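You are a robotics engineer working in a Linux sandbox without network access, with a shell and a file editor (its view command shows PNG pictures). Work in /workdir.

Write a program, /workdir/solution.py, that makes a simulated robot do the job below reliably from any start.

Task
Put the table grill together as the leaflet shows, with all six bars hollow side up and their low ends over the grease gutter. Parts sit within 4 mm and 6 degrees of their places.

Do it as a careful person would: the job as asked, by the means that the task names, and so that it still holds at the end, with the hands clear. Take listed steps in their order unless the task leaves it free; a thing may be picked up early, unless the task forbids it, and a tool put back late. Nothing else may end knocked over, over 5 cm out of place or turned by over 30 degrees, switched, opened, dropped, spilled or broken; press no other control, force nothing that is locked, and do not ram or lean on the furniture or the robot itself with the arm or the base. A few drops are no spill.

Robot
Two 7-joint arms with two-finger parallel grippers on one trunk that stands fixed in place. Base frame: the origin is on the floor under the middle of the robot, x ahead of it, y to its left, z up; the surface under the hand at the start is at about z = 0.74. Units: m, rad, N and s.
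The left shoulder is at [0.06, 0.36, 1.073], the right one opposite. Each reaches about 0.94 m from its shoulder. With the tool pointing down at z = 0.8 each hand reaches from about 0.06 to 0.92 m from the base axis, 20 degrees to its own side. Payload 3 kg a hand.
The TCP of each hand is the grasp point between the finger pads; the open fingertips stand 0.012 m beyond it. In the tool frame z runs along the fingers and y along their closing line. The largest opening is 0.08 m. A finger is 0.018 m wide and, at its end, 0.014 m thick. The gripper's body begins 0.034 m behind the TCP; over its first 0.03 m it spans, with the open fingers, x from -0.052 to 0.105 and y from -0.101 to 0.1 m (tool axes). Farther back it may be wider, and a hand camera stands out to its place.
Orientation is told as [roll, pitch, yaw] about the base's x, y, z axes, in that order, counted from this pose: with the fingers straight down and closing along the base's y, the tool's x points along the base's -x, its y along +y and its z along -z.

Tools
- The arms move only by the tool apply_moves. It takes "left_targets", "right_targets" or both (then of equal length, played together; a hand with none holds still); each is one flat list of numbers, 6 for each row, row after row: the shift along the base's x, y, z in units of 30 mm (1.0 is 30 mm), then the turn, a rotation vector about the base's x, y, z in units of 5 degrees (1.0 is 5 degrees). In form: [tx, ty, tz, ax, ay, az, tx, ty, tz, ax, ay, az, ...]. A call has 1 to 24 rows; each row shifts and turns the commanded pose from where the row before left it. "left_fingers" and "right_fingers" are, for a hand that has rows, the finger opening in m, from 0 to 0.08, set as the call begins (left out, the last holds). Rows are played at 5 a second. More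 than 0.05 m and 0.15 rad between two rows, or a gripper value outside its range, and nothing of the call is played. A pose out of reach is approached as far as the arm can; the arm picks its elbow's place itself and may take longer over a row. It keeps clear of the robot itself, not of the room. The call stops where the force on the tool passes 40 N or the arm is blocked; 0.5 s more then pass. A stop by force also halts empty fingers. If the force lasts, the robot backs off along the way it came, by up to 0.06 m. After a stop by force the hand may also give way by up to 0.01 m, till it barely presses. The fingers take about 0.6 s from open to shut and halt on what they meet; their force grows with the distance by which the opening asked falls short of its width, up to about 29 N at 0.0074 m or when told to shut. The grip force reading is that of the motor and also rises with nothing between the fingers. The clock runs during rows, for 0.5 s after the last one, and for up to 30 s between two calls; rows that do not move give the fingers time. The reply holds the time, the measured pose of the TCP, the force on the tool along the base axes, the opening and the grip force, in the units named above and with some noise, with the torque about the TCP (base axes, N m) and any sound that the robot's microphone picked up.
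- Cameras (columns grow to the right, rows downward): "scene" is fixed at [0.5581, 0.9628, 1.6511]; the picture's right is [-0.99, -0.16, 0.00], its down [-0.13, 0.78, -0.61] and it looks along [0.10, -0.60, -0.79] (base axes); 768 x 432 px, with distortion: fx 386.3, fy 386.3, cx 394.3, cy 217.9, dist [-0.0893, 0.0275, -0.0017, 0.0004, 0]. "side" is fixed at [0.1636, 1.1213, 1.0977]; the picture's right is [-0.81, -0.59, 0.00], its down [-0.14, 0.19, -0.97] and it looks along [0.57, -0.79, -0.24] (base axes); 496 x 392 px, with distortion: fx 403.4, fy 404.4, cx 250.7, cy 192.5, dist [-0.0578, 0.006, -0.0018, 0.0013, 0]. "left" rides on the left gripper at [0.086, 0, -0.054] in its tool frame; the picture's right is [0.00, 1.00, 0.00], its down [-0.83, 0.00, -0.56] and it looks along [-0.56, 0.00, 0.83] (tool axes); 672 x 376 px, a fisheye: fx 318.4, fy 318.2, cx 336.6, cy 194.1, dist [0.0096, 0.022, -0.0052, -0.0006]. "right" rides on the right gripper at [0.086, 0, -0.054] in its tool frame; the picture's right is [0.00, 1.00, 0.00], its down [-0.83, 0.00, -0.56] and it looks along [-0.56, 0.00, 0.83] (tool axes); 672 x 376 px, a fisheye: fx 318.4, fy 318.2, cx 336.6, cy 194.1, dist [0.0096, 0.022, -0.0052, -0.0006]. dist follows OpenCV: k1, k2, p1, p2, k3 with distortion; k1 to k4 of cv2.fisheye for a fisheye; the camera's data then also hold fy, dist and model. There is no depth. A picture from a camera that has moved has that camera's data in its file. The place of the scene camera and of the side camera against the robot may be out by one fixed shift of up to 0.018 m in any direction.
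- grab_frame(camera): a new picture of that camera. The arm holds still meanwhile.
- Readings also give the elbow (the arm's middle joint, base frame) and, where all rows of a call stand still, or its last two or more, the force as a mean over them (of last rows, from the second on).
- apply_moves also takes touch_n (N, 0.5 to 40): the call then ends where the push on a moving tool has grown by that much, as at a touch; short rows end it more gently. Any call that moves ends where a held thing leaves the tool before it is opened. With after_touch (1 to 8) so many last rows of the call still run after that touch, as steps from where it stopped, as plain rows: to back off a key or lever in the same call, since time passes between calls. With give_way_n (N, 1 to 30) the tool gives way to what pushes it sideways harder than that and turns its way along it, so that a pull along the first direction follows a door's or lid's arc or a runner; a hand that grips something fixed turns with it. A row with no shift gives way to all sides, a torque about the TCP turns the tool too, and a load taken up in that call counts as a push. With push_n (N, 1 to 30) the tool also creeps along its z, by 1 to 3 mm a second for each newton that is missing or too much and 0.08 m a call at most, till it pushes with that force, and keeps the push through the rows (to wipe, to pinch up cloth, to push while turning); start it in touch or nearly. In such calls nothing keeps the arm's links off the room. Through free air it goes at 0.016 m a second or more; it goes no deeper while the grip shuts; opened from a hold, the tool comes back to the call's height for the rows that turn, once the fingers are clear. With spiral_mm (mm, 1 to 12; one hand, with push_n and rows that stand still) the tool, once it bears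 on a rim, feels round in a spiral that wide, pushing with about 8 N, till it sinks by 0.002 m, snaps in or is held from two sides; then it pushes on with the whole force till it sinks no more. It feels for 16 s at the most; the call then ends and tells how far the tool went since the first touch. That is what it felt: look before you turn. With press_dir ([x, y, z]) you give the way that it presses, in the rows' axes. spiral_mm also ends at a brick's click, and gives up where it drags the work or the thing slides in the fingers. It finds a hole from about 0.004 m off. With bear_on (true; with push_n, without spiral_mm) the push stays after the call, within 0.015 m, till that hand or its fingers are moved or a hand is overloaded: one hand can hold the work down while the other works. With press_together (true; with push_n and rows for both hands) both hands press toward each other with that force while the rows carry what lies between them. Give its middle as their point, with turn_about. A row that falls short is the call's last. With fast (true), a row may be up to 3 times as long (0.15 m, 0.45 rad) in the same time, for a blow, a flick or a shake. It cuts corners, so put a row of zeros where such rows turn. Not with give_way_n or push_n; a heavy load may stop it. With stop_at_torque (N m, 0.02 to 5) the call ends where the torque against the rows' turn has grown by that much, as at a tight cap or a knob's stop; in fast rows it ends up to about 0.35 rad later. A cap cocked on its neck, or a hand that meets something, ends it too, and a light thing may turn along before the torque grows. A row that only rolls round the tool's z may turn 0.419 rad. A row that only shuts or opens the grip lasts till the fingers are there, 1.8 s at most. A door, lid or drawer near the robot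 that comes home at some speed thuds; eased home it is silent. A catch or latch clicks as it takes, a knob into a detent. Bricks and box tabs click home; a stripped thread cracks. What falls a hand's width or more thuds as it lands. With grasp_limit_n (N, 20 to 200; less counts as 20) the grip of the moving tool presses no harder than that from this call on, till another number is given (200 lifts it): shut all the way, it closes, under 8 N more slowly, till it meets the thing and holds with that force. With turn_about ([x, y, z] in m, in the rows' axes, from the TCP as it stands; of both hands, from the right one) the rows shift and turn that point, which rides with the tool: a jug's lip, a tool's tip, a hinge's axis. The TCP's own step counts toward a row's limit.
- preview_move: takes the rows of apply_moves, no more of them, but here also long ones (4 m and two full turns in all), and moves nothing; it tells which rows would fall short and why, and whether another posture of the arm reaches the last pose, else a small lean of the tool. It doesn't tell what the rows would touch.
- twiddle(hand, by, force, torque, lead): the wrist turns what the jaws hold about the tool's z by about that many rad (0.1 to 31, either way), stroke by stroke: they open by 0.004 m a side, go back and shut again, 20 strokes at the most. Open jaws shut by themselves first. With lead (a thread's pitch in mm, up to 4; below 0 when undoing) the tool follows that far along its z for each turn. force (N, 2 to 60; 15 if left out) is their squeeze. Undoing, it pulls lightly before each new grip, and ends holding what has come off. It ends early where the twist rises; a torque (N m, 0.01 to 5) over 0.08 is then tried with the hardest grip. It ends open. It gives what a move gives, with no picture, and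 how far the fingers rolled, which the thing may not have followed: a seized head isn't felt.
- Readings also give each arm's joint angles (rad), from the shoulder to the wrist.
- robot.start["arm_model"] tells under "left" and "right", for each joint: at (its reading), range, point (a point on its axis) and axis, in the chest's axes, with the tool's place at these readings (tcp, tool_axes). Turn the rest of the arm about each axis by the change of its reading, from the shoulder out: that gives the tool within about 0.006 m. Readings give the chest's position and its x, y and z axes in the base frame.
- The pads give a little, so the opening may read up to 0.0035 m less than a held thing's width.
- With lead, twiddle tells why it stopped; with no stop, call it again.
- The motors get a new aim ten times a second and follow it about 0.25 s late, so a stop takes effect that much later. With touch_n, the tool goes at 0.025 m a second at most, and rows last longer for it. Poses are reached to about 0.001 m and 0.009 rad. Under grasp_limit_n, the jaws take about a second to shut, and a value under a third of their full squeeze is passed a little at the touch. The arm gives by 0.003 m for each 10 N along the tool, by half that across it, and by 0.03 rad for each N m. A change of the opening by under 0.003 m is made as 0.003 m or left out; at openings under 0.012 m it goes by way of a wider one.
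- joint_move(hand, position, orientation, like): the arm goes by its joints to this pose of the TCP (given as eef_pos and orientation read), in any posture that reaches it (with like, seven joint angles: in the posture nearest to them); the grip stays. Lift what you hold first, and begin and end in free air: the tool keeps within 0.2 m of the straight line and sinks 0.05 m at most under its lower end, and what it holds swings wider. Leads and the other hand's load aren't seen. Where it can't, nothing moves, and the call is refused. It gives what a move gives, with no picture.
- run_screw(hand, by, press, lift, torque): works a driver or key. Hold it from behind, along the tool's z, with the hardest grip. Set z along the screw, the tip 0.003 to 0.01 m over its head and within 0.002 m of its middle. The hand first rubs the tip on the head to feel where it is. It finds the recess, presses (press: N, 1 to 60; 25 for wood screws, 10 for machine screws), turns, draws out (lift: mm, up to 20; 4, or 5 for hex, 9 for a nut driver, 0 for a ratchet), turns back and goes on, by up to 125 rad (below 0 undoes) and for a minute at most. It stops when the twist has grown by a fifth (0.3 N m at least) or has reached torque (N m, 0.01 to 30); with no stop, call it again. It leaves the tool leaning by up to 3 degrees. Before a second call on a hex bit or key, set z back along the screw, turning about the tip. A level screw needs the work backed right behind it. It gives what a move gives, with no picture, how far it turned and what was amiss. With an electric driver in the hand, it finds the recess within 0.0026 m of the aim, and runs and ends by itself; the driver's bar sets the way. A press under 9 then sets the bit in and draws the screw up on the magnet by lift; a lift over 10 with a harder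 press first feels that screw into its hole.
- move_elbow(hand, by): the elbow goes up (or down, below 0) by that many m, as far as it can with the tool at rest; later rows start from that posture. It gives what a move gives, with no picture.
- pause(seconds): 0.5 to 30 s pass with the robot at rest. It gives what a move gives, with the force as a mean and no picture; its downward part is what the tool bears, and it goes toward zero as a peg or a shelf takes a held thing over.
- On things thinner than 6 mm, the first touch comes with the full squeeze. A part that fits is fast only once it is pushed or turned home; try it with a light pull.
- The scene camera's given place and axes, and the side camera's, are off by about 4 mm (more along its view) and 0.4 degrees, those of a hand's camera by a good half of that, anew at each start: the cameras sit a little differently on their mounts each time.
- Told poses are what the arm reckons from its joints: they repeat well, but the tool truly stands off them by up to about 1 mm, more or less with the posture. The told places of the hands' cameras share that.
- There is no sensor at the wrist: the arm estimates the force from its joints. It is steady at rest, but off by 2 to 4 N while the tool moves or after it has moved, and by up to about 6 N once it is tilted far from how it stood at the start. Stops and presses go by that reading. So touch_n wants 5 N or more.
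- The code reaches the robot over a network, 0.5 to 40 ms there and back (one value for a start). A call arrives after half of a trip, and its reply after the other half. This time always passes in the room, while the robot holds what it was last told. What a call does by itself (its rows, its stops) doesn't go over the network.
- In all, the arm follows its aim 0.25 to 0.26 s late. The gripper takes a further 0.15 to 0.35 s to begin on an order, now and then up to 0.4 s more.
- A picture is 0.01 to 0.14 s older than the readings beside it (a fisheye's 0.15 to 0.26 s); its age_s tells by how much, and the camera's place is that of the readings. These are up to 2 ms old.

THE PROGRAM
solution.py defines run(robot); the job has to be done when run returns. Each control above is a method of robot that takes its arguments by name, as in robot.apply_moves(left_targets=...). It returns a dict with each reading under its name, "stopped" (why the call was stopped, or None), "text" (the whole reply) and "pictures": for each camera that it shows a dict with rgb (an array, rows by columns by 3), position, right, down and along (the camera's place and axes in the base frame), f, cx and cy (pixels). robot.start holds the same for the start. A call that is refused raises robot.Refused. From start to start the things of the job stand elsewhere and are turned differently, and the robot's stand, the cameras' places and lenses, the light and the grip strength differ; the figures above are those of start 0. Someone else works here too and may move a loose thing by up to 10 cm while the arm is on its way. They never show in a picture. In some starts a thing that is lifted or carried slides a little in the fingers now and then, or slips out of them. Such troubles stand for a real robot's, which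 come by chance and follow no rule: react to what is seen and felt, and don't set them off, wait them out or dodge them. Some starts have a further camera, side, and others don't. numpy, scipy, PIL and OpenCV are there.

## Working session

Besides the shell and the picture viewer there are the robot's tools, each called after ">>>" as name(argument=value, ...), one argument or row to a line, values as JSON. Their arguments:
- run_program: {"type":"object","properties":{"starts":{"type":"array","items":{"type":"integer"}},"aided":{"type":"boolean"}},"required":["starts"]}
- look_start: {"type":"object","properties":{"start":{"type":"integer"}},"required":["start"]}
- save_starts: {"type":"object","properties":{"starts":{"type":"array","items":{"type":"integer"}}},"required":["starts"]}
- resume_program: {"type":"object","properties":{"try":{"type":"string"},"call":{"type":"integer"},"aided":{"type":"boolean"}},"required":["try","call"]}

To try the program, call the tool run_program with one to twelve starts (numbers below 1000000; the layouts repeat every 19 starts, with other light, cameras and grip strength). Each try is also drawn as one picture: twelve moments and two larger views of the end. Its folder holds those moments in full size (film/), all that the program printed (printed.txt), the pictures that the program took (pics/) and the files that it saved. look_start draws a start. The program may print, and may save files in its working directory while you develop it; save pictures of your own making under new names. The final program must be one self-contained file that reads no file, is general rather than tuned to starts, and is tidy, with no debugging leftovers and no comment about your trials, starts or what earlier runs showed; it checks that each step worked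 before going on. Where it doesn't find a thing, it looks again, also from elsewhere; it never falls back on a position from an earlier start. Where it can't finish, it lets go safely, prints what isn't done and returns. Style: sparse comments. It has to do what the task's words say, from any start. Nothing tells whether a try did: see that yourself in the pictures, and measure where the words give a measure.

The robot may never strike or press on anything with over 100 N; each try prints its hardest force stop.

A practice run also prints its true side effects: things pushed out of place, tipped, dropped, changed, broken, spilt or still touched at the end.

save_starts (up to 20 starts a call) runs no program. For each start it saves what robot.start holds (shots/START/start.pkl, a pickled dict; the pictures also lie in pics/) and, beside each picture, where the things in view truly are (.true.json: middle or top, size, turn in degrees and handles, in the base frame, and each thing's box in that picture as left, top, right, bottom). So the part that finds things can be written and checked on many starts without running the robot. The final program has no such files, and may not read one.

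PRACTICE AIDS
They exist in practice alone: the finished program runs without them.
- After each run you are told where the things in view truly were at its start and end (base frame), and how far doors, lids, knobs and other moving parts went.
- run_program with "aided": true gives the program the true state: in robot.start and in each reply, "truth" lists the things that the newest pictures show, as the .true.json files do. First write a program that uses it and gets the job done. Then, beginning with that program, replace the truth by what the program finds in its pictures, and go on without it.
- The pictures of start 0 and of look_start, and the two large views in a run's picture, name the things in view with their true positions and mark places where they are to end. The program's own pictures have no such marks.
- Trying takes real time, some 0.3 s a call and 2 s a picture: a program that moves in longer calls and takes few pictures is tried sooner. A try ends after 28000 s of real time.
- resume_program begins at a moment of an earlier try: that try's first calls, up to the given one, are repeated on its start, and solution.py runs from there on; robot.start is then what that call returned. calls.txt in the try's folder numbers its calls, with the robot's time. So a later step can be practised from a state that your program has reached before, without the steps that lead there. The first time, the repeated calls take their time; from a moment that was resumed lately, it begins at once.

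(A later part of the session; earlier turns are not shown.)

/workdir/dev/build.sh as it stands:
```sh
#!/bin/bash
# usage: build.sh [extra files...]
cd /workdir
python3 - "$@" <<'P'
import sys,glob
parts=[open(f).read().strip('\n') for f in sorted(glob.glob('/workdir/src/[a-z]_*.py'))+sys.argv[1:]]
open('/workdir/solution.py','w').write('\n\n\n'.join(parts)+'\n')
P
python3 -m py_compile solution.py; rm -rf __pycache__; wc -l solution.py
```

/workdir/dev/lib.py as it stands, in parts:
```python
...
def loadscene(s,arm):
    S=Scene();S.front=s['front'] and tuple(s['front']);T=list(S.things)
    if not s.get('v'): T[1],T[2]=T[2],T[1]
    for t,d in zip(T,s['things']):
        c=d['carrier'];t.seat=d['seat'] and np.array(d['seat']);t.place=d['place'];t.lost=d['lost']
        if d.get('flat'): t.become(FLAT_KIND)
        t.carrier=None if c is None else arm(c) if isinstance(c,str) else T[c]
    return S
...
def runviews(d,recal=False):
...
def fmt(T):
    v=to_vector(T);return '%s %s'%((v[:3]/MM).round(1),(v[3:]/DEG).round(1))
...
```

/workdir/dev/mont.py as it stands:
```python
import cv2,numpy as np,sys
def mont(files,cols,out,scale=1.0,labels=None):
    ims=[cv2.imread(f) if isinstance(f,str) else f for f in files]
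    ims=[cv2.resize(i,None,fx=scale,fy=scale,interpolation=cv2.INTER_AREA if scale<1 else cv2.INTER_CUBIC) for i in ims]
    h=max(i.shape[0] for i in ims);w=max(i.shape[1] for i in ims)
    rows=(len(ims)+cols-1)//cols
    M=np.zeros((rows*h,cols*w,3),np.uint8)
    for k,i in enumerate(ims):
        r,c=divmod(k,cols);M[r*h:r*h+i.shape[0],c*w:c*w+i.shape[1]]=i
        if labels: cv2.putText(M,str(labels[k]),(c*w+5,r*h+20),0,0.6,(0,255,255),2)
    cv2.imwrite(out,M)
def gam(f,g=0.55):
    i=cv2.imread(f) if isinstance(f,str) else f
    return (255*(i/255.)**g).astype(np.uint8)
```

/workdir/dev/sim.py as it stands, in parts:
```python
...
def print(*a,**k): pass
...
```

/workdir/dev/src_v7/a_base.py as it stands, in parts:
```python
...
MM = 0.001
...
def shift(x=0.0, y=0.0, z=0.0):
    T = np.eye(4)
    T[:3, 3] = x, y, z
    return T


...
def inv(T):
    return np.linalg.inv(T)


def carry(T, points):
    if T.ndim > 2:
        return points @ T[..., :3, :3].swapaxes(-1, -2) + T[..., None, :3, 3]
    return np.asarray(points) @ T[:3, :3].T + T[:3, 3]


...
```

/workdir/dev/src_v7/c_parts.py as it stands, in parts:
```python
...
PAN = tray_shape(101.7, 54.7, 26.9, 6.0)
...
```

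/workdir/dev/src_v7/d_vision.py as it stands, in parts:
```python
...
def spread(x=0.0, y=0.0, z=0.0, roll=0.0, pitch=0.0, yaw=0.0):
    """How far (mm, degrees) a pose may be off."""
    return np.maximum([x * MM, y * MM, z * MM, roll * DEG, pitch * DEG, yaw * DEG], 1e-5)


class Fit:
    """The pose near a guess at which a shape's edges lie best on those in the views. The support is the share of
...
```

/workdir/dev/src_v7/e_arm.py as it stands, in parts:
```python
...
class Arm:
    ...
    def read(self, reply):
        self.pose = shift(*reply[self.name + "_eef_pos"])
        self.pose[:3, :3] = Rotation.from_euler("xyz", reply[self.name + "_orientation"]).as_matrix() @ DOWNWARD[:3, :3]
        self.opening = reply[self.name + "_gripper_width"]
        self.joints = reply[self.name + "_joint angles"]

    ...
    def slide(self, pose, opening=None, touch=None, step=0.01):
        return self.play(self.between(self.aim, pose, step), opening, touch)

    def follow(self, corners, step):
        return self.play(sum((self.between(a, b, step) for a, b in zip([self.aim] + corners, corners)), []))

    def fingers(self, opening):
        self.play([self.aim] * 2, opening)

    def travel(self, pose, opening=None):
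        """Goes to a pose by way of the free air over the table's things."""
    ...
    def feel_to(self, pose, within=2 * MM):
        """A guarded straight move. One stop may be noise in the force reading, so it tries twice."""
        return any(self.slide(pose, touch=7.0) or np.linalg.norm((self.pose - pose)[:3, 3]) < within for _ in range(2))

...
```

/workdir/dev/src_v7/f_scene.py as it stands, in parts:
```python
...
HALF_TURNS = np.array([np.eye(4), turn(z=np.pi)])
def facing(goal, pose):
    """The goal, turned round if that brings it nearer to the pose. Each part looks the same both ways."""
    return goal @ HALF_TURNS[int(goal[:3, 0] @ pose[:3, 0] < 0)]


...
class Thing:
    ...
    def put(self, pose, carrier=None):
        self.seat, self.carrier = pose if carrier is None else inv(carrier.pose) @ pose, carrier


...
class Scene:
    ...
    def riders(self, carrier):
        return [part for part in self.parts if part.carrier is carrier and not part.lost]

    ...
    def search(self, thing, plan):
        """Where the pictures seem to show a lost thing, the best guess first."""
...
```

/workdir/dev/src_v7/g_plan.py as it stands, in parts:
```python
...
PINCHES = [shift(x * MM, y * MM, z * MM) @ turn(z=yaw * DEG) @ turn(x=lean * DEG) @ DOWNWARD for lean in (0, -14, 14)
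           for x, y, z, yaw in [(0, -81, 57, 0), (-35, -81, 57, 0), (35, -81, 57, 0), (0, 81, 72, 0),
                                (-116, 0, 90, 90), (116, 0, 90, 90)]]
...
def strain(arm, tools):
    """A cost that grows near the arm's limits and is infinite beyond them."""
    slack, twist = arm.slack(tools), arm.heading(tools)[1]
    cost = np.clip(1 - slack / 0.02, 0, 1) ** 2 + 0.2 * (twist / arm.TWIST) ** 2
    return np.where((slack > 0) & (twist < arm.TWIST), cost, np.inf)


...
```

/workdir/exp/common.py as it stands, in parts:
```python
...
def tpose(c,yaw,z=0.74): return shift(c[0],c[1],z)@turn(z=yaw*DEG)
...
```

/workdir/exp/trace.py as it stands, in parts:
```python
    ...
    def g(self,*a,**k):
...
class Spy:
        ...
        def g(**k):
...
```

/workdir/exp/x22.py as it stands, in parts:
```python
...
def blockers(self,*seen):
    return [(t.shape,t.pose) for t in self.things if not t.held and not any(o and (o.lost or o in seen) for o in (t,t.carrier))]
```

```bash
cd /workdir && awk '/^arrange/{f=1} f' runs/072_start376/trace.txt | cut -c1-190 | head -130
```

```text
arrange  call 26 t 228 cpu 19 q [ 0.2  0.7 -0.1  1.2  0.1  1.4  0.1] [ 0.2 -0.5 -0.7  2.5 -0.4  1.1 -0.2]
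drag right [116.   0.  90.] [127.3 127.3   0. ] False [668.7 111.4 739.5] [  -0.    -0.  -178.5] call 26 t 231 cpu 22 q [ 0.2  0.7 -0.1  1.2  0.1  1.4  0.1] [ 0.2 -0.5 -0.7  2.5 -0.4  1.1 -0
       play 28 right ok None miss [-1.  -1.2 -0.5] [0.  0.1 0.1] F [-0.5 -0.9 -0.6] w 16.0
     fit brazier+ v [12] d [-0.9  0.1  0. ] [ 0.  -0.  -0.3] sup 0.85 n 658 m 1.74
     fit rail stand+ v [12] d [ 2.6  1.  -0.4] [-0.   0.  -0.1] sup 0.77 n 190 m 1.46
     fit rail stand+ v [12] d [13.8  0.7 -0.4] [-0.  0.  0.] sup 0.77 n 190 m 1.46
     fit rail stand+ v [12] d [-13.7   0.3  -0.2] [-0.  -0.  -0.1] sup 0.78 n 190 m 1.49
     fit rail stand+ v [12] d [-5.7  0.2  0.2] [-0.  0.  0.] sup 0.46 n 177 m 0.89
     fit rail stand+ v [12] d [2.7 0.  0.2] [-0.   0.  -0.1] sup 0.48 n 170 m 0.86
     fit rail stand+ v [12] d [7.9 0.3 0.1] [-0.  0. -0.] sup 0.47 n 177 m 0.90
     fit rail stand+ v [12] d [-10.7  -0.5   0.4] [-0.   0.  -0.2] sup 0.49 n 169 m 0.89
     fit rail stand+ v [12] d [10.2  1.1 -0.5] [-0.  -0.   0.2] sup 0.37 n 165 m 0.51
     fit rail stand+ v [12] d [ 0.1  0.3 -0.1] [-0.   0.  -0.1] sup 0.35 n 119 m 0.39
     fit rail stand+ v [12] d [-1.3  0.3  0.1] [-0.  0. -0.] sup 0.34 n 152 m 0.50
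     fit rail stand+ v [12] d [ 1.1  0.3 -0.1] [-0.  0. -0.] sup 0.36 n 104 m 0.41
     fit rail stand+ v [12] d [1.1 0.7 0. ] [-0.   0.  -0.3] sup 0.38 n 155 m 0.64
     fit rail stand+ v [12] d [ 0.7  0.2 -0.1] [-0.  0.  0.] sup 0.34 n 104 m 0.43
     fit rail stand+ v [12] d [ 6.4  0.8 -0.2] [ 0.  -0.   0.1] sup 0.35 n 156 m 0.54
     fit rail stand+ v [12] d [ 0.2  0.2 -0.1] [-0.  0. -0.] sup 0.30 n 104 m 0.34
     fit gutter+ v [12] d [ 0. -0.  0.] [0. 0. 0.] sup 0.00 n 0 m 0.00
       play 31 right ok 7.0 miss [-0.7 -0.3  0.2] [ 0.  -0.1  0.2] F [-0.5 -0.3  1. ] w 16.0
     fit brazier+ v [13] d [ 1.2  0.1 -0.5] [-0. -0. -0.] sup 0.93 n 403 m 1.87
       play 33 right ok 7.0 miss [ 0.1 -0.5 -0.1] [ 0.  -0.1  0.2] F [-2.2  2.2  0.1] w 16.0
       play 34 right ok None miss [ 0.1 -0.1 -0.2] [-0.  -0.1 -0.2] F [-3.8  2.3  0. ] w 4.0
       play 35 right ok None miss [ 1.2 -2.   1.9] [-0.   0.1 -0.1] F [ 5.3 -1.7  0.3] w 4.0
       play 36 right ok None miss [ 0.8 -1.4  1.3] [-0.   0.  -0.1] F [-0.5 -0.9  0.4] w 16.0
       play 37 right ok None miss [-1.4  1.2 -1.1] [-0.   0.  -0.1] F [-1.7  0.4  0.1] w 16.0
       play 38 right ok None miss [-0.8  0.4 -1.2] [-0.1  0.1 -0.1] F [-1.  -0.8 -0.3] w 16.0
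     fit brazier+ v [14] d [-0.7 -2.  -0.7] [ 0.  -0.   0.1] sup 0.78 n 717 m 1.48
arrange  call 39 t 260 cpu 24 q [-0.1 -0.4 -0.4  2.5 -0.2  1.  -0.4] [ 0.9  0.9 -0.4  1.   0.2  1.4 -1. ]
pick left gutter [-72.  -12.5  19. ] [  0. 180.   0.] berth(None None [766.4 359.4 740. ] [0. 0. 0.]) call 39 t 262 cpu 26 q [-0.1 -0.4 -0.4  2.5 -0.2  1.  -0.4] [ 0.9  0.9 -0.4  1.   0.2  1
       play 40 right ok None miss [1.5 0.9 0.3] [0.1 0.  0. ] F [-2.   0.   2.7] w 16.0
       play 42 left ok None miss [ 0.1  0.1 -0.5] [ 0.2 -0.1  0.1] F [-0.9  2.  -0.6] w 10.7
     fit gutter+ v [15] d [-0.6 -0.2  0.1] [ 0. -0.  0.] sup 0.94 n 190 m 1.72
       play 45 left ok 7.0 miss [0.4 0.6 0.8] [ 0.1 -0.  -0.2] F [-0.6  1.3  1.5] w 10.7
     fit gutter+ v [16] d [ 1.9 -0.3 -0.1] [ 0.  0. -0.] sup 0.97 n 81 m 1.84
       play 48 left ok 7.0 miss [0.2 0.5 0.5] [ 0.1 -0.1  0.3] F [0.5 0.5 0.9] w 10.7
       play 49 left ok None miss [0.2 0.3 0.3] [ 0.1 -0.1  0.2] F [0.4 0.5 0.8] w 2.6
place left gutter berth(None None [766.4 359.4 740. ] [0. 0. 0.]) call 50 t 284 cpu 26 q [ 0.1  1.   0.   1.3 -0.   0.9 -2.8] [ 0.4 -0.6 -0.8  2.5 -0.5  1.1 -0.1]
       play 52 left ok None miss [-0.8 -1.  -0.9] [ 0.  -0.1  0.1] F [ 1.1  0.6 -3.4] w 2.6
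     fit gutter v [17] d [-0.4  0.3  0.9] [ 0.7 -0.1 -0.1] sup 0.95 n 48 m 1.82
     fit gutter v [17] d [-0.8  0.1  3.4] [ 0.8 -1.  -0.1] sup 0.95 n 48 m 1.82
     fit brazier+ v [17] d [-0.1  2.7  0.4] [-0.  -0.   0.3] sup 0.85 n 370 m 1.62
     fit rail stand+ v [17] d [-2.4 -1.2  0.5] [ 0.  -0.  -0.2] sup 0.94 n 150 m 1.84
       play 55 left ok 7.0 miss [-0.7  0.3 -0.7] [ 0.1 -0.3 -0.2] F [ 0.7  1.3 -1. ] w 2.6
     fit gutter v [18] d [ 0.1 -0.   0.5] [ 0.2 -0.2 -0. ] sup 0.99 n 48 m 1.94
     fit gutter v [18] d [-0.  -0.2  2. ] [ 0.1 -0.9 -0. ] sup 0.98 n 48 m 1.93
       play 58 left ok 7.0 miss [-0.2 -0.3 -0.5] [-0.1 -0.5 -0.2] F [1.6 0.2 0. ] w 2.6
     fit gutter v [19] d [-0.2 -0.   0.3] [ 0.2 -0.1 -0. ] sup 0.86 n 48 m 1.59
     fit gutter v [19] d [-3.7 -0.4 -3.5] [-0.5  3.2  0. ] sup 1.00 n 51 m 1.98
       play 61 left ok 7.0 miss [-0.3  0.4  0.4] [0.  0.3 0.3] F [-0.9  0.1 -0.8] w 2.6
     fit gutter v [20] d [ 0.4 -0.   0.2] [-0.  -0.2  0. ] sup 0.77 n 51 m 1.31
     fit gutter v [20] d [3.1 0.  5.5] [ 0.1 -3.9 -0. ] sup 0.99 n 48 m 1.96
       play 64 left ok 7.0 miss [-0.1 -0.1 -1.4] [-0.1  0.3  0.2] F [1.2 0.4 2.4] w 2.6
     fit gutter v [21] d [-0.   0.1  0.1] [0.1 0.1 0. ] sup 0.97 n 51 m 1.87
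     fit gutter v [21] d [ 2.6 -0.   6.1] [-0.1 -3.8 -0. ] sup 0.97 n 48 m 1.88
let_go left gutter berth(None None [766.4 359.4 740. ] [0. 0. 0.]) call 65 t 318 cpu 27 q [ 0.4  0.8 -0.4  1.8  0.5  0.6 -0.3] [ 0.4 -0.6 -0.8  2.5 -0.5  1.1 -0.1]
       play 66 left ok None miss [ 0.2 -0.3  0.2] [-0.   0.2  0.2] F [1.4 0.9 0.5] w 10.7
arrange  call 67 t 321 cpu 27 q [ 0.4  0.7 -0.4  1.9  0.5  0.6 -0.3] [ 0.4 -0.6 -0.8  2.5 -0.5  1.1 -0.1]
drag left [ 18. -60.  94.] [180.   0.   0.] False [651.8 169.6 740.4] [  -0.     0.  -178.5] call 67 t 322 cpu 29 q [ 0.4  0.7 -0.4  1.9  0.5  0.6 -0.3] [ 0.4 -0.6 -0.8  2.5 -0.5  1.1 -0.1]
       play 68 left ok None miss [ 0.1 -0.4  0. ] [-0.1 -0.1 -0.3] F [-0.2  2.  -0.6] w 15.6
     fit brazier+ v [22] d [ 0.4 -2.2 -0.3] [-0.  -0.  -0.2] sup 0.76 n 668 m 1.38
     fit bar stand+ v [22] d [ 0.4 -0.1 -0.2] [-0.  0.  0.] sup 0.97 n 487 m 1.96
     fit rail stand+ v [22] d [-0.   0.8 -0.2] [-0.   0.   0.2] sup 0.96 n 218 m 1.88
     fit gutter+ v [22] d [ 1.5 -0.9 -0.5] [-0.   0.   0.1] sup 0.84 n 204 m 1.75
       play 71 left ok 7.0 miss [ 0.6 -0.  -0.5] [-0.1  0.1 -0.1] F [ 0.8  1.1 -0.9] w 15.6
     fit brazier+ v [23] d [-1.7  0.2 -0.1] [-0.  -0.   0.1] sup 0.69 n 416 m 1.13
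       play 73 left ok 7.0 miss [ 0.5 -0.2 -0.4] [ 0.3 -0.2 -0.1] F [-0.4 -0.3  0.4] w 15.6
       play 74 left ok None miss [ 0.3  0.1 -0.4] [ 0.1 -0.2 -0.1] F [-0.6  1.3  0.2] w 6.0
       play 75 left ok None miss [-0.1 -3.6 -0.2] [ 0.3 -0.1  0.1] F [ 1.3 -8.1 -1. ] w 6.0
       play 76 left ok None miss [ 0. -0.  0.] [-0.  -0.1  0. ] F [ 0.4 -0.2  0.9] w 16.0
       play 77 left ok None miss [ 0.5  3.8 -0.4] [ 0.  -0.   0.1] F [-0.4  1.3 -2.6] w 16.0
     fit brazier+ v [24] d [0.  0.3 0.3] [ 0.  -0.  -0.1] sup 0.77 n 645 m 1.39
arrange  call 79 t 348 cpu 30 q [ 0.6  0.5 -0.4  1.5  0.3  1.4  0.2] [ 0.4 -0.6 -0.8  2.5 -0.5  1.1 -0.1]
pick left gutter [ 36.  -12.5  19. ] [180.  -0.   0.] berth(brazier 0 [  0.  -99.5  58. ] [0. 0. 0.]) call 79 t 350 cpu 32 q [ 0.6  0.5 -0.4  1.5  0.3  1.4  0.2] [ 0.4 -0.6 -0.8  2.5 -0.5  1
       play 81 left ok None miss [ 0.   0.2 -0.6] [-0.2  0.2  0. ] F [-1.2  0.6 -1.2] w 11.1
     fit gutter+ v [25] d [0.5 0.7 0.2] [-0.   0.  -0.2] sup 1.00 n 190 m 1.99
       play 84 left ok 7.0 miss [-0.1  0.5 -1.3] [-0.3  0.1  0.1] F [-1.6  2.3  0.7] w 11.1
     fit gutter+ v [26] d [-0.9  1.4 -0.3] [-0.   0.   0.1] sup 0.90 n 95 m 1.88
       play 87 left ok 7.0 miss [-0.2  0.1 -0.2] [ 0.1 -0.2 -0.3] F [ 0.7 -0.6  0.5] w 11.1
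       play 88 left ok None miss [-0.1  0.1 -0.2] [-0.  -0.1  0.3] F [-0.2  0.3  0.6] w 2.6
place left gutter berth(brazier 0 [  0.  -99.5  58. ] [0. 0. 0.]) call 89 t 367 cpu 32 q [-0.   1.   0.1  1.3 -0.1  0.9 -3.1] [ 0.4 -0.6 -0.8  2.5 -0.5  1.1 -0.1]
       play 91 left ok None miss [-1.2  1.3  1.6] [-0.2  0.  -0.1] F [ 2.   1.3 -2.1] w 2.6
     fit gutter v [27] d [0.3 0.3 0.7] [ 0.6 -0.  -0.1] sup 0.95 n 72 m 1.82
     fit gutter v [27] d [0.3 0.2 1.8] [ 0.7  0.4 -0.1] sup 0.96 n 72 m 1.86
     fit brazier+ v [27] d [-1.3 -0.2 -0.5] [ 0.  -0.   0.8] sup 0.78 n 412 m 1.39
       play 93 left ok None miss [-0.6  0.5  1.4] [ 0.1 -0.2  0.3] F [ 0.4  2.6 -1.3] w 2.6
       play 94 left ok 7.0 miss [-1.2  0.6  0.8] [ 0.  0. -0.] F [-1.   0.3  0.6] w 2.6
     fit gutter v [28] d [0.1 0.1 0.6] [ 0.5  0.1 -0. ] sup 1.00 n 72 m 1.97
     fit gutter v [28] d [0.  0.1 1.5] [0.6 0.7 0. ] sup 1.00 n 72 m 1.97
     fit brazier+ v [28] d [0.7 0.4 0.1] [ 0.   0.  -0.6] sup 0.81 n 201 m 1.39
       stopped 97 stopped in row 3 (left hand): the force on the tool changed by as much as was asked; the commanded pose now lies on the row's line, as far along as the tool got
       play 97 left STOP 7.0 miss [-1.4  0.6 -3.9] [-0.  -0.8 -0.2] F [-0.1  1.7  0. ] w 2.6
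       play 98 left ok 7.0 miss [-0.3  0.1 -2.5] [ 0.2  0.2 -0.1] F [1.  0.3 3.4] w 2.6
     fit gutter v [29] d [ 0.1 -0.   0.4] [-0.1  1.1 -0.1] sup 0.96 n 72 m 1.87
     fit gutter v [29] d [-0.3  0.   2. ] [0.5 2.6 0. ] sup 0.97 n 72 m 1.88
     fit brazier+ v [29] d [0.3 0.4 0.2] [ 0.   0.  -0.2] sup 0.94 n 116 m 1.75
let_go left gutter berth(brazier 0 [  0.  -99.5  58. ] [0. 0. 0.]) call 99 t 392 cpu 33 q [ 0.5  0.5 -0.4  2.2  0.3  0.5 -0. ] [ 0.4 -0.6 -0.8  2.5 -0.5  1.1 -0.1]
       play 100 left ok None miss [ 0.1 -0.  -1.7] [ 0.2  0.4 -0.1] F [-0.2  0.4 -1. ] w 10.7
       play 101 left ok None miss [ 0.5 -0.5  1.4] [-0.2 -0.2 -0.1] F [ 0.4  2.1 -1.7] w 10.7
inspect left ['gutter'] call 101 t 395 cpu 33 q [ 0.5  0.4 -0.4  2.2  0.2  0.6  0. ] [ 0.4 -0.6 -0.8  2.5 -0.5  1.1 -0.1]
     fit brazier+ v [30] d [ 0.2 -0.5  0.1] [ 0. -0.  0.] sup 0.78 n 588 m 1.39
     fit gutter v [30] d [-0.  -0.2  0.1] [-0.   0.   0.5] sup 0.94 n 190 m 1.91
  => error gutter 0 [-0.  -0.2  0.1] [-0.   0.   0.5]
pick left bar [-24.    0.   19.5] [  0. 180.   0.] berth(brazier 1 [-54.  -12.   98.4] [ 3. -3. 90.]) call 103 t 397 cpu 33 q [ 0.5  0.4 -0.4  1.7  0.2  1.3  0. ] [ 0.4 -0.6 -0.8  2.5 -0.5  
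       play 104 left ok None miss [ 0.7 -0.9  0.5] [-0.  -0.3  0. ] F [-1.2  2.4 -0.9] w 26.7
     fit bar stand+ v [31] d [0.3 0.1 0.2] [-0.  0. -0.] sup 0.96 n 494 m 1.96
       play 107 left ok 7.0 miss [ 0.  -0.2  0.1] [ 0.1 -0.2 -0. ] F [ 1.2  0.4 -0.2] w 26.7
     fit bar stand+ v [32] d [0.8 0.4 1. ] [ 0.   0.  -0.1] sup 0.97 n 328 m 1.96
     fit bar v [31, 32] d [ 0.1  0.1 -0.5] [-0.2  0.1  0. ] sup 0.94 n 176 m 1.93
       play 110 left ok 7.0 miss [-0.5 -0.   0.8] [-0.1 -0.2 -0.1] F [-0.2  0.3  1.7] w 26.7
       play 111 left ok None miss [-0.4  0.1  0.5] [-0.  -0.1 -0.1] F [-0.8  1.6  1. ] w 23.5
place left bar berth(brazier 1 [-54.  -12.   98.4] [ 3. -3. 90.]) call 112 t 413 cpu 34 q [ 0.8  1.  -0.3  1.2  0.3  1.   0.7] [ 0.4 -0.6 -0.8  2.5 -0.5  1.1 -0.1]
     fit bar v [33] d [-0.  -0.1  0.2] [-0.   0.  -0.1] sup 0.99 n 44 m 1.96
     fit bar v [33] d [-0.  -0.1  0.4] [-0.1 -0.  -0.1] sup 0.99 n 43 m 1.96
     fit brazier+ v [33] d [ 0.5 -0.6  0.3] [-0.   0.  -0.4] sup 0.84 n 642 m 1.54
       play 116 left ok 7.0 miss [ 0.4 -0.2  0.2] [ 0.  -0.2 -0.2] F [ 0.3  0.6 -1.8] w 23.5
     fit bar v [34] d [-0.8 -0.   0.1] [ 0.   0.  -0.1] sup 0.94 n 45 m 1.88
     fit bar v [34] d [-0.9  0.   0.4] [ 0.1 -0.1 -0.1] sup 0.92 n 43 m 1.88
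     fit brazier+ v [34] d [-0.3  0.5  0.5] [-0.   0.   0.4] sup 0.81 n 560 m 1.49
       stopped 119 stopped in row 4 (left hand): the force on the tool changed by as much as was asked; the commanded pose now lies on the row's line, as far along as the tool got
       play 119 left STOP 7.0 miss [ 0.5 -0.1 -0.2] [ 0.  -0.1  0.3] F [ 0.1  1.  -0.5] w 23.5
     fit bar v [35] d [0.1 0.  0. ] [ 0.  -0.1  0. ] sup 0.97 n 45 m 1.94
     fit bar v [35] d [0.1 0.  0.1] [ 0.  -0.2  0. ] sup 0.96 n 44 m 1.93
     fit brazier+ v [35] d [0.2 0.1 0.4] [-0.   0.  -0.1] sup 0.89 n 398 m 1.72
let_go left bar berth(brazier 1 [-54.  -12.   98.4] [ 3. -3. 90.]) call 120 t 429 cpu 35 q [ 0.3  0.6 -0.1  1.8  0.2  0.7 -1.4] [ 0.4 -0.6 -0.8  2.5 -0.5  1.1 -0.1]
       play 121 left ok None miss [-0.   0.  -0.1] [ 0. -0. -0.] F [ 0.2  1.  -0.1] w 27.6
inspect left ['bar'] call 122 t 431 cpu 35 q [ 0.3  0.6 -0.1  1.8  0.2  0.8 -1.4] [ 0.4 -0.6 -0.8  2.5 -0.5  1.1 -0.1]
     fit brazier+ v [36] d [-0.  -0.5  0. ] [-0.   0.   0.1] sup 0.83 n 840 m 1.59
     fit bar v [36] d [-1.   0.1 -0. ] [-0.   0.   0.1] sup 0.90 n 96 m 1.83
```

```bash
cd /workdir/dev && cat > t77.py <<'P'
from lib import *
for f in sorted(glob.glob('/workdir/runs/0[3-7]*/trace.txt')):
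    d=f.split('/')[-2]
    try: V=runviews(d)
    except Exception as e: continue
    L=open(f).read().split('\n')
    for l in L:
        if l.startswith('drag'):
            call=int(re.search(r'call (\d+)',l)[1])
            s=[x for x in V.snaps if x['call']==call]
            if not s: continue
            s=s[-1]
            S=loadscene(s,lambda c:None)
            pan=S.parts[0]
            if pan.place is None: continue
            out=[]
            for i in (s['view'],s['view']+2):
                F=[x for x in V.fits if x['views']==[i] and x['shape']=='brazier']
                if not F: break
                S.brazier.put(np.array(F[0]['pose']))
                fit=Fit(PAN,pan.pose,[V[i]],spread(6,6,0.3,0,0,2),S.blockers(pan))
                out.append('%s s%.2f n%d'%(fmt(inv(S.brazier.pose)@facing(fit.pose,S.brazier.pose)),fit.support,fit.count))
                if i==s['view']: B0=S.brazier.pose
            print(d,l[:60],'| moved',fmt(inv(B0)@S.brazier.pose),'riders',len(S.riders(S.brazier)));print('      ',' -> '.join(out))
P
OMP_NUM_THREADS=1 python3 t77.py
```

```text
034_start137 drag left [ -0.2 -59.1  94.3] [ -0.9 180.   -0. ] [676.2 216 | moved [  -9.4 -113.8    0. ] [0.  0.  0.8] riders 4
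       [-0.2 -0.1 24.7] [ 0.  -0.   0.3] s0.97 n288 -> [-0.3 -0.  24.9] [ 0.  -0.   0.2] s1.00 n288
061_start159 drag left [-116.    0.   90.] [ 127.3 -127.3   -0. ] [740.2  | moved [0. 0. 0.] [-0. -0. -0.] riders 1
       [-0.2 -0.8 24.1] [-0.  -0.   0.1] s1.00 n263
072_start376 drag right [116.   0.  90.] [127.3 127.3   0. ] False [668.7 | moved [98.4 17.  -0.7] [ 0. -0.  0.] riders 3
       [ 0. -0. 24.] [-0.  0.  0.] s0.00 n202 -> [ 8.4 18.2 24. ] [ 0.  -0.  -0.1] s0.41 n237
072_start376 drag left [ 18. -60.  94.] [180.   0.   0.] False [651.8 169 | moved [ 18.5 -54.2   0.7] [ 0.  -0.  -0.1] riders 3
       [ 0.7 -1.  24. ] [-0.  -0.  -0.9] s0.11 n288 -> [15.3 -3.2 24.5] [-0.   0.  -0.2] s0.77 n252
```

```bash
cd /workdir/dev && cat > t78.py <<'P'
from lib import *
V=runviews('072');del V.files[:2]
S=loadscene(V.snaps[-1],lambda c:None)
for p in S.parts[3:]: p.lost=True
pan=S.parts[0];ims=[]
for i in (12,13,14,17,22,23,24,27,30):
    F=[x for x in V.fits if x['views']==[i] and x['shape']=='brazier']
    S.brazier.put(np.array(F[0]['pose']))
    fit=Fit(PAN,pan.pose,[V[i]],spread(6,6,0.3,0,0,2),S.blockers(pan))
    print(i,fmt(inv(S.brazier.pose)@facing(fit.pose,S.brazier.pose)),'%.2f %d'%(fit.support,fit.count))
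P
OMP_NUM_THREADS=1 python3 t78.py; sed -n 18,40p ../runs/072_start376/calls.txt | head -5; grep -n "" ../runs/072_start376/calls.txt | sed -n 125,145p | tr '\n' ';'
```

```text
12 [ 0.4 -1.4 24.1] [ 0.  -0.  -0.1] 0.93 202
13 [ 0.4 -0.4 24.1] [-0.  0.  0.] 0.99 233
14 [-8.2 -2.5 24.4] [-0.   0.   1.1] 0.99 213
17 [-8.6 -2.  24. ] [0.  0.  0.3] 0.80 128
22 [-8.5 -2.3 24.2] [-0.   0.   1.3] 0.93 286
23 [-6.7 -1.5 24.1] [0.  0.  0.9] 0.91 203
24 [-8.5 -1.9 24.2] [0.  0.  1.2] 0.87 288
27 [-8.5 -1.3 24.1] [-0.   0.   0.8] 0.65 241
30 [-8.2 -1.6 24.1] [0.  0.  1.1] 0.96 217
18 38.4 s apply_moves
19 38.4 s grab_frame
20 46.8 s apply_moves
21 51.5 s apply_moves
22 51.5 s grab_frame
125:125 262.1 s grab_frame;126:126 269.0 s apply_moves;127:127 272.5 s apply_moves;128:128 272.5 s grab_frame;129:129 277.0 s apply_moves;130:130 277.0 s grab_frame;131:131 284.0 s apply_moves;132:132 289.6 s apply_moves;133:133 289.6 s grab_frame;134:134 292.9 s apply_moves;135:135 296.0 s apply_moves;136:136 296.0 s grab_frame;137:137 298.6 s apply_moves;138:138 300.5 s apply_moves;139:139 304.4 s apply_moves;140:140 306.6 s apply_moves;141:141 308.9 s apply_moves;142:142 311.4 s apply_moves;143:143 311.4 s grab_frame;144:144 318.9 s apply_moves;145:145 324.9 s apply_moves;
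```

```bash
cd /workdir && cat > exp/x23.py <<'P'
def tru(robot):
    T=robot.grab_frame(camera='scene')['truth'];g=lambda n:[t for t in T if t['name']==n]
    b=g('table brazier')[0];B=tpose(b['centre'],b['yaw'])@shift(y=0.018)
    return 'B %s yaw %s tilt %s'%(b['centre'],b['yaw'],b['tilt'])+''.join(' %s %s'%(t['name'][:4],(carry(inv(B),t['centre'])[:2]/MM).round(1)) for n in ('coal pan','notched rail') for t in g(n))
def run(robot):
    robot=Spy(robot);arm=Arm(robot,'right');print(tru(robot),arm.opening)
    way=np.array([-0.1,-0.02]);base=arm.aim
    for lift,step in VARIANTS:
        for sign in (1,-1):
            start=arm.aim.copy();start[2,3]=base[2,3];end=shift(*sign*way)@start;e=shift(z=lift*MM);mid=shift(*sign*way/2)@start
            arm.follow([e@start,e@end,end],step*MM)
            print(lift,step,sign,tru(robot),FORCE['right'],round(arm.opening/MM,1))
    arm.fingers(0.016)
VARIANTS=[(0,8),(2,8),(0,4),(4,4),(0,16),(4,16),(1,8),(4,8)]
P
dev/build.sh exp/common.py exp/trace.py exp/fresh.py exp/x23.py
```

```text
1854 solution.py
```

>>> resume_program(
  try="072_start376",
  call=138,
  aided=true,
)

```text
start 376: the program ran to its end; ended at 374 s after 40 calls; force stops 0; side effects: none; picture: runs/073_start376/film.png
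truly, at the start (base frame, m): table brazier middle [0.768, 0.149, 0.789], turned -179.0 degrees; coal pan middle [0.715, 0.683, 0.754], turned -110.0 degrees; grease gutter middle [0.665, 0.321, 0.75], turned -168.0 degrees; notched rail middle [0.666, 0.49, 0.771], turned 1.0 degrees; notched rail middle [0.667, 0.44, 0.771], turned 1.0 degrees; grill bar middle [0.731, -0.021, 0.769], turned -71.0 degrees; grill bar middle [0.744, -0.059, 0.769], turned -71.0 degrees; grill bar middle [0.757, -0.096, 0.769], turned -71.0 degrees; grill bar middle [0.77, -0.134, 0.769], turned -71.0 degrees; grill bar middle [0.783, -0.172, 0.769], turned -71.0 degrees; grill bar middle [0.796, -0.21, 0.769], turned -71.0 degrees; slotted block middle [0.667, 0.465, 0.752], turned -89.0 degrees; notched block middle [0.763, -0.115, 0.754], turned -71.0 degrees
truly, at the end (base frame, m): table brazier middle [0.767, 0.147, 0.789], turned -179.0 degrees; coal pan middle [0.776, 0.139, 0.778], turned -179.0 degrees; grease gutter middle [0.738, 0.265, 0.75], turned -169.0 degrees; notched rail middle [0.767, 0.07, 0.831], turned 1.0 degrees; notched rail middle [0.765, 0.189, 0.823], turned 1.0 degrees; grill bar middle [0.731, -0.021, 0.769], turned -71.0 degrees; grill bar middle [0.744, -0.059, 0.769], turned -71.0 degrees; grill bar middle [0.757, -0.096, 0.769], turned -71.0 degrees; grill bar middle [0.77, -0.134, 0.769], turned -71.0 degrees; grill bar middle [0.783, -0.172, 0.769], turned -71.0 degrees; grill bar middle [0.796, -0.21, 0.769], turned -71.0 degrees; notched block middle [0.763, -0.115, 0.754], turned -71.0 degrees; slotted block middle [0.667, 0.464, 0.752], turned -89.0 degrees; leaflet middle [1.062, 0.286, 0.873], turned -90.0 degrees
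B [0.768, 0.149, 0.789] yaw -179.0 tilt 0 coal [ 0.3 -0. ] notc [-0.7 59. ] notc [ -0.7 -60. ] 0.004
0 8 1 B [0.669, 0.13, 0.789] yaw -178.0 tilt 0 coal [-9.5 -2.7] notc [-0.3 59.1] notc [ -1.4 -59. ] [-1.5 -3.7  0.1] 4.0
0 8 -1 B [0.766, 0.149, 0.789] yaw -179.0 tilt 0 coal [-5.7 -1.9] notc [ 0.3 59. ] notc [  0.3 -60. ] [-7.3  2.  -3.2] 4.0
2 8 1 B [0.669, 0.131, 0.789] yaw -178.0 tilt 0 coal [-10.5  -2.6] notc [ 0.7 59. ] notc [  0.5 -60. ] [  3.4   0.5 -10.1] 4.0
2 8 -1 B [0.767, 0.15, 0.789] yaw -179.0 tilt 0 coal [-6.7 -1.9] notc [ 1.3 59. ] notc [  1.3 -59. ] [-8.  -0.3 -8.4] 3.9
0 4 1 B [0.674, 0.13, 0.789] yaw -178.0 tilt 0 coal [-11.5  -3.6] notc [ 1.7 59. ] notc [  0.5 -60. ] [ 7.4  1.8 -7.5] 4.0
0 4 -1 B [0.767, 0.149, 0.789] yaw -179.0 tilt 0 coal [-10.8  -3.8] notc [ 1.3 59. ] notc [  1.3 -60. ] [-9.2  1.3 -3.6] 4.0
4 4 1 B [0.673, 0.129, 0.789] yaw -178.0 tilt 0 coal [-11.5  -4.6] notc [ 1.7 60. ] notc [  0.6 -59. ] [ 2.4 -2.2 -3.6] 4.0
4 4 -1 B [0.768, 0.148, 0.789] yaw -179.0 tilt 0 coal [-10.8  -4.8] notc [ 1.3 59. ] notc [  1.3 -60. ] [-7.1 -0.9 -1.4] 4.0
0 16 1 B [0.67, 0.128, 0.789] yaw -178.0 tilt 0 coal [-11.6  -7.6] notc [ 0.7 59. ] notc [ -0.5 -60. ] [-0.3 -2.2 -8.8] 4.0
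0 16 -1 B [0.768, 0.147, 0.789] yaw -179.0 tilt 0 coal [-8.8 -6.8] notc [ 0.3 59. ] notc [  1.3 -60. ] [ -7.9  -1.8 -12.9] 4.0
4 16 1 B [0.671, 0.128, 0.789] yaw -178.0 tilt 0 coal [-11.6  -7.6] notc [ 1.7 59. ] notc [  0.5 -60. ] [  6.7   1.3 -12. ] 4.0
4 16 -1 B [0.767, 0.147, 0.789] yaw -179.0 tilt 0 coal [-8.8 -7.8] notc [ 1.3 59. ] notc [  1.3 -60. ] [-8.4 -1.7 -6.6] 3.9
1 8 1 B [0.671, 0.129, 0.789] yaw -178.0 tilt 0 coal [-12.7  -8.6] notc [-0.3 59.1] notc [ -0.5 -60. ] [ 3.7  0.2 -7.2] 4.0
1 8 -1 B [0.767, 0.147, 0.789] yaw -179.0 tilt 0 coal [-8.8 -7.8] notc [ 0.3 59. ] notc [  1.3 -60. ] [-8.2  1.  -6.8] 4.0
4 8 1 B [0.671, 0.129, 0.789] yaw -178.0 tilt 0 coal [-12.7  -8.6] notc [ 0.7 60. ] notc [ -0.4 -59. ] [ 4.2 -0.3 -6.6] 4.0
4 8 -1 B [0.767, 0.147, 0.789] yaw -179.0 tilt 0 coal [-8.9 -9.8] notc [ 1.3 59. ] notc [  1.3 -60. ] [-7.3  1.9 -2.9] 4.0
```

```bash
cd /workdir && cat > exp/x24.py <<'P'
def tru(robot):
    T=robot.grab_frame(camera='scene')['truth'];g=lambda n:[t for t in T if t['name']==n]
    b=g('table brazier')[0];B=tpose(b['centre'],b['yaw'])@shift(y=0.018);p=g('coal pan')
    return B,(carry(inv(B),p[0]['centre'])[:2]/MM).round(0) if p else None
def run(robot):
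    robot=Spy(robot);arms=[Arm(robot,'left'),Arm(robot,'right')];B,p=tru(robot);print(fmt(B),p)
    for name,g in HOLDS:
        B,p=tru(robot)
        c,arm,grip=min(((strain(a,np.array([B,shift(0.06)@B])@g@h).max(),a,g@h) for a in arms for h in HALF_TURNS),key=lambda o:o[0])
        if c==np.inf: print(name,'out of reach');continue
        for o in arms:
            if o is not arm: o.travel(o.home)
        arm.travel(shift(z=0.035)@B@grip,0.016)
        if not arm.feel_to(B@grip): print(name,'blocked');continue
        arm.fingers(0.0);out=[p];z=arm.aim[2,3]
        for way in ((0.06,0),(-0.06,0),(0,-0.05),(0,0.05)):
            start=arm.aim.copy();start[2,3]=z;end=shift(*way)@start;e=shift(z=4*MM)
            arm.follow([e@start,e@end,end],0.008);out.append(tru(robot)[1])
        print(name,arm.name,round(arm.opening/MM,1),*out)
        arm.fingers(0.016);arm.slide(shift(z=0.03)@arm.aim)
HOLDS=[('front',PINCHES[0]),('front-35',PINCHES[1]),('front+35',PINCHES[2]),('rear',PINCHES[3]),('side-',PINCHES[4]),('side+',PINCHES[5]),('front lean',PINCHES[6]),('front lean+',PINCHES[12])]
P
dev/build.sh exp/common.py exp/trace.py exp/fresh.py exp/x24.py; sed -n 130,138p runs/070_start102/calls.txt
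```

```text
1861 solution.py
130 299.6 s apply_moves
131 302.1 s apply_moves
132 302.2 s grab_frame
133 304.4 s apply_moves
134 306.8 s apply_moves
135 309.1 s apply_moves
136 309.1 s grab_frame
137 313.2 s apply_moves
138 313.2 s grab_frame
```

>>> resume_program(
  try="070_start102",
  call=135,
  aided=true,
)

```text
start 102: the program ran to its end; ended at 476 s after 101 calls; force stops 0; side effects: none; picture: runs/074_start102/film.png
truly, at the start (base frame, m): table brazier middle [0.899, 0.104, 0.789], turned -93.0 degrees; coal pan middle [0.833, 0.521, 0.754], turned 164.0 degrees; grease gutter middle [0.684, 0.273, 0.75], turned -99.0 degrees; notched rail middle [0.864, 0.37, 0.771], turned -4.0 degrees; notched rail middle [0.861, 0.32, 0.771], turned -4.0 degrees; grill bar middle [0.773, -0.115, 0.769], turned -98.0 degrees; grill bar middle [0.767, -0.155, 0.769], turned -98.0 degrees; grill bar middle [0.762, -0.194, 0.769], turned -98.0 degrees; grill bar middle [0.756, -0.234, 0.769], turned -98.0 degrees; grill bar middle [0.751, -0.274, 0.769], turned -98.0 degrees; grill bar middle [0.746, -0.313, 0.769], turned -98.0 degrees; notched block middle [0.759, -0.214, 0.754], turned -98.0 degrees; slotted block middle [0.862, 0.345, 0.752], turned -94.0 degrees
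truly, at the end (base frame, m): table brazier middle [0.729, 0.129, 0.789], turned -106.0 degrees; coal pan middle [0.771, 0.125, 0.778], turned 74.0 degrees; grease gutter middle [0.677, 0.436, 0.75], turned -90.0 degrees; notched rail middle [0.864, 0.37, 0.771], turned -4.0 degrees; notched rail middle [0.861, 0.32, 0.771], turned -4.0 degrees; grill bar middle [0.773, -0.115, 0.769], turned -98.0 degrees; grill bar middle [0.767, -0.155, 0.769], turned -98.0 degrees; grill bar middle [0.762, -0.194, 0.769], turned -98.0 degrees; grill bar middle [0.756, -0.234, 0.769], turned -98.0 degrees; grill bar middle [0.751, -0.274, 0.769], turned -98.0 degrees; grill bar middle [0.746, -0.313, 0.769], turned -98.0 degrees; slotted block middle [0.862, 0.345, 0.752], turned -94.0 degrees; notched block middle [0.759, -0.214, 0.754], turned -98.0 degrees
[745.  133.4 740. ] [ -0.  -0. -92.] [-1. -0.]
front left 4.4 [-1. -0.] [-1. -3.] [-1.  3.] [-2.  4.] [-2.  4.]
front-35 left 4.4 [-2.  5.] [-3.  1.] [-2.  7.] [-3.  7.] [-2.  9.]
front+35 left 4.4 [-2.  9.] [-3.  6.] [-3. 13.] [-5. 13.] [-5. 14.]
rear out of reach
side- left 3.9 [-5. 14.] [-5. 13.] [-5. 14.] [-6. 14.] [-5. 14.]
side+ out of reach
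front lean left 8.1 [-5. 14.] [-4. 15.] [-5. 23.] [-5. 23.] [-5. 23.]
front lean+ left 7.5 [-5. 23.] [-4. 22.] [-5. 24.] [-8. 24.] [-7. 24.]
```

```bash
cd /workdir && python3 - <<'P'
s=open('exp/x24.py').read()
s=s.replace("for name,g in HOLDS:","for name,g,step,lift in HOLDS:").replace("e=shift(z=4*MM)","e=shift(z=lift*MM)").replace("end],0.008)","end],step*MM)").replace("print(name,arm.name","print(name,step,lift,arm.name")
s=s.replace("((0.06,0),(-0.06,0),(0,-0.05),(0,0.05))","((0.08,0),(-0.08,0))").replace("shift(0.06)","shift(0.08)")
s=s[:s.index('HOLDS=[')]+"HOLDS=[('front',PINCHES[0],s,l) for s,l in ((2,4),(3,4),(4,4),(2,0),(4,0),(6,4),(24,4),(8,8))]\n"
open('exp/x24.py','w').write(s)
P
dev/build.sh exp/common.py exp/trace.py exp/fresh.py exp/x24.py
```

```text
1861 solution.py
```

>>> resume_program(
  try="070_start102",
  call=135,
  aided=true,
)

```text
start 102: the program ran to its end; ended at 531 s after 107 calls; force stops 0; side effects: none; picture: runs/075_start102/film.png
truly, at the start (base frame, m): table brazier middle [0.899, 0.104, 0.789], turned -93.0 degrees; coal pan middle [0.833, 0.521, 0.754], turned 164.0 degrees; grease gutter middle [0.684, 0.273, 0.75], turned -99.0 degrees; notched rail middle [0.864, 0.37, 0.771], turned -4.0 degrees; notched rail middle [0.861, 0.32, 0.771], turned -4.0 degrees; grill bar middle [0.773, -0.115, 0.769], turned -98.0 degrees; grill bar middle [0.767, -0.155, 0.769], turned -98.0 degrees; grill bar middle [0.762, -0.194, 0.769], turned -98.0 degrees; grill bar middle [0.756, -0.234, 0.769], turned -98.0 degrees; grill bar middle [0.751, -0.274, 0.769], turned -98.0 degrees; grill bar middle [0.746, -0.313, 0.769], turned -98.0 degrees; notched block middle [0.759, -0.214, 0.754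], turned -98.0 degrees; slotted block middle [0.862, 0.345, 0.752], turned -94.0 degrees
truly, at the end (base frame, m): table brazier middle [0.741, 0.144, 0.789], turned -92.0 degrees; coal pan middle [0.783, 0.144, 0.778], turned 88.0 degrees; grease gutter middle [0.677, 0.436, 0.75], turned -90.0 degrees; notched rail middle [0.864, 0.37, 0.771], turned -4.0 degrees; notched rail middle [0.861, 0.32, 0.771], turned -4.0 degrees; grill bar middle [0.773, -0.115, 0.769], turned -98.0 degrees; grill bar middle [0.767, -0.155, 0.769], turned -98.0 degrees; grill bar middle [0.762, -0.194, 0.769], turned -98.0 degrees; grill bar middle [0.756, -0.234, 0.769], turned -98.0 degrees; grill bar middle [0.751, -0.274, 0.769], turned -98.0 degrees; grill bar middle [0.746, -0.313, 0.769], turned -98.0 degrees; slotted block middle [0.862, 0.345, 0.752], turned -94.0 degrees; notched block middle [0.759, -0.214, 0.754], turned -98.0 degrees
[745.  133.4 740. ] [ -0.  -0. -92.] [-1. -0.]
front 2 4 left 3.9 [-1. -0.] [-1. -0.] [-1. -0.]
front 3 4 left 3.9 [-1. -0.] [-1. -0.] [-1.  2.]
front 4 4 left 3.9 [-1.  2.] [-1.  2.] [-1.  8.]
front 2 0 left 3.9 [-1.  8.] [-1.  7.] [-1. 10.]
front 4 0 left 3.9 [-1. 10.] [-1.  9.] [-1. 16.]
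front 6 4 left 3.9 [-1. 17.] [-1. 14.] [-0. 23.]
front 24 4 left 3.9 [-0. 23.] [-1. 20.] [-1. 23.]
front 8 8 left 3.9 [-1. 23.] [-0. 23.] [-1. 24.]
```

```bash
cd /workdir && python3 - <<'P'
s=open('exp/x24.py').read()
s=s[:s.index('HOLDS=[')]+"HOLDS=[(n,PINCHES[i],s,4) for s in (1,1.5) for n,i in (('front',0),('front+35',2),('side',4),('lean',6),('lean+',12))]\n"
open('exp/x24.py','w').write(s)
P
dev/build.sh exp/common.py exp/trace.py exp/fresh.py exp/x24.py
```

```text
1861 solution.py
```

>>> resume_program(
  try="070_start102",
  call=135,
  aided=true,
)

```text
start 102: the program ran to its end; ended at 725 s after 143 calls; force stops 0; side effects: none; picture: runs/076_start102/film.png
truly, at the start (base frame, m): table brazier middle [0.899, 0.104, 0.789], turned -93.0 degrees; coal pan middle [0.833, 0.521, 0.754], turned 164.0 degrees; grease gutter middle [0.684, 0.273, 0.75], turned -99.0 degrees; notched rail middle [0.864, 0.37, 0.771], turned -4.0 degrees; notched rail middle [0.861, 0.32, 0.771], turned -4.0 degrees; grill bar middle [0.773, -0.115, 0.769], turned -98.0 degrees; grill bar middle [0.767, -0.155, 0.769], turned -98.0 degrees; grill bar middle [0.762, -0.194, 0.769], turned -98.0 degrees; grill bar middle [0.756, -0.234, 0.769], turned -98.0 degrees; grill bar middle [0.751, -0.274, 0.769], turned -98.0 degrees; grill bar middle [0.746, -0.313, 0.769], turned -98.0 degrees; notched block middle [0.759, -0.214, 0.754], turned -98.0 degrees; slotted block middle [0.862, 0.345, 0.752], turned -94.0 degrees
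truly, at the end (base frame, m): table brazier middle [0.768, 0.136, 0.789], turned -90.0 degrees; coal pan middle [0.792, 0.136, 0.778], turned 91.0 degrees; grease gutter middle [0.677, 0.436, 0.75], turned -90.0 degrees; notched rail middle [0.864, 0.37, 0.771], turned -4.0 degrees; notched rail middle [0.861, 0.32, 0.771], turned -4.0 degrees; grill bar middle [0.773, -0.115, 0.769], turned -98.0 degrees; grill bar middle [0.767, -0.155, 0.769], turned -98.0 degrees; grill bar middle [0.762, -0.194, 0.769], turned -98.0 degrees; grill bar middle [0.756, -0.234, 0.769], turned -98.0 degrees; grill bar middle [0.751, -0.274, 0.769], turned -98.0 degrees; grill bar middle [0.746, -0.313, 0.769], turned -98.0 degrees; slotted block middle [0.862, 0.345, 0.752], turned -94.0 degrees; notched block middle [0.759, -0.214, 0.754], turned -98.0 degrees
[745.  133.4 740. ] [ -0.  -0. -92.] [-1. -0.]
front 1 4 left 3.9 [-1. -0.] [-1. -0.] [-1. -0.]
front+35 1 4 left 3.9 [-1. -0.] [-1. -0.] [-1. -0.]
side 1 4 left 5.2 [-1. -0.] [-0.  1.] [-0.  1.]
lean 1 4 left 6.0 [-0.  1.] [-0.  0.] [-1.  2.]
lean+ 1 4 left 6.0 [-1.  1.] [0. 2.] [-1.  4.]
front 1.5 4 left 3.9 [-1.  3.] [-1.  3.] [-1.  4.]
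front+35 1.5 4 left 3.9 [-1.  4.] [-0.  4.] [-1.  5.]
side out of reach
lean out of reach
lean+ 1.5 4 left 6.0 [-1.  5.] [0. 4.] [0. 6.]
```

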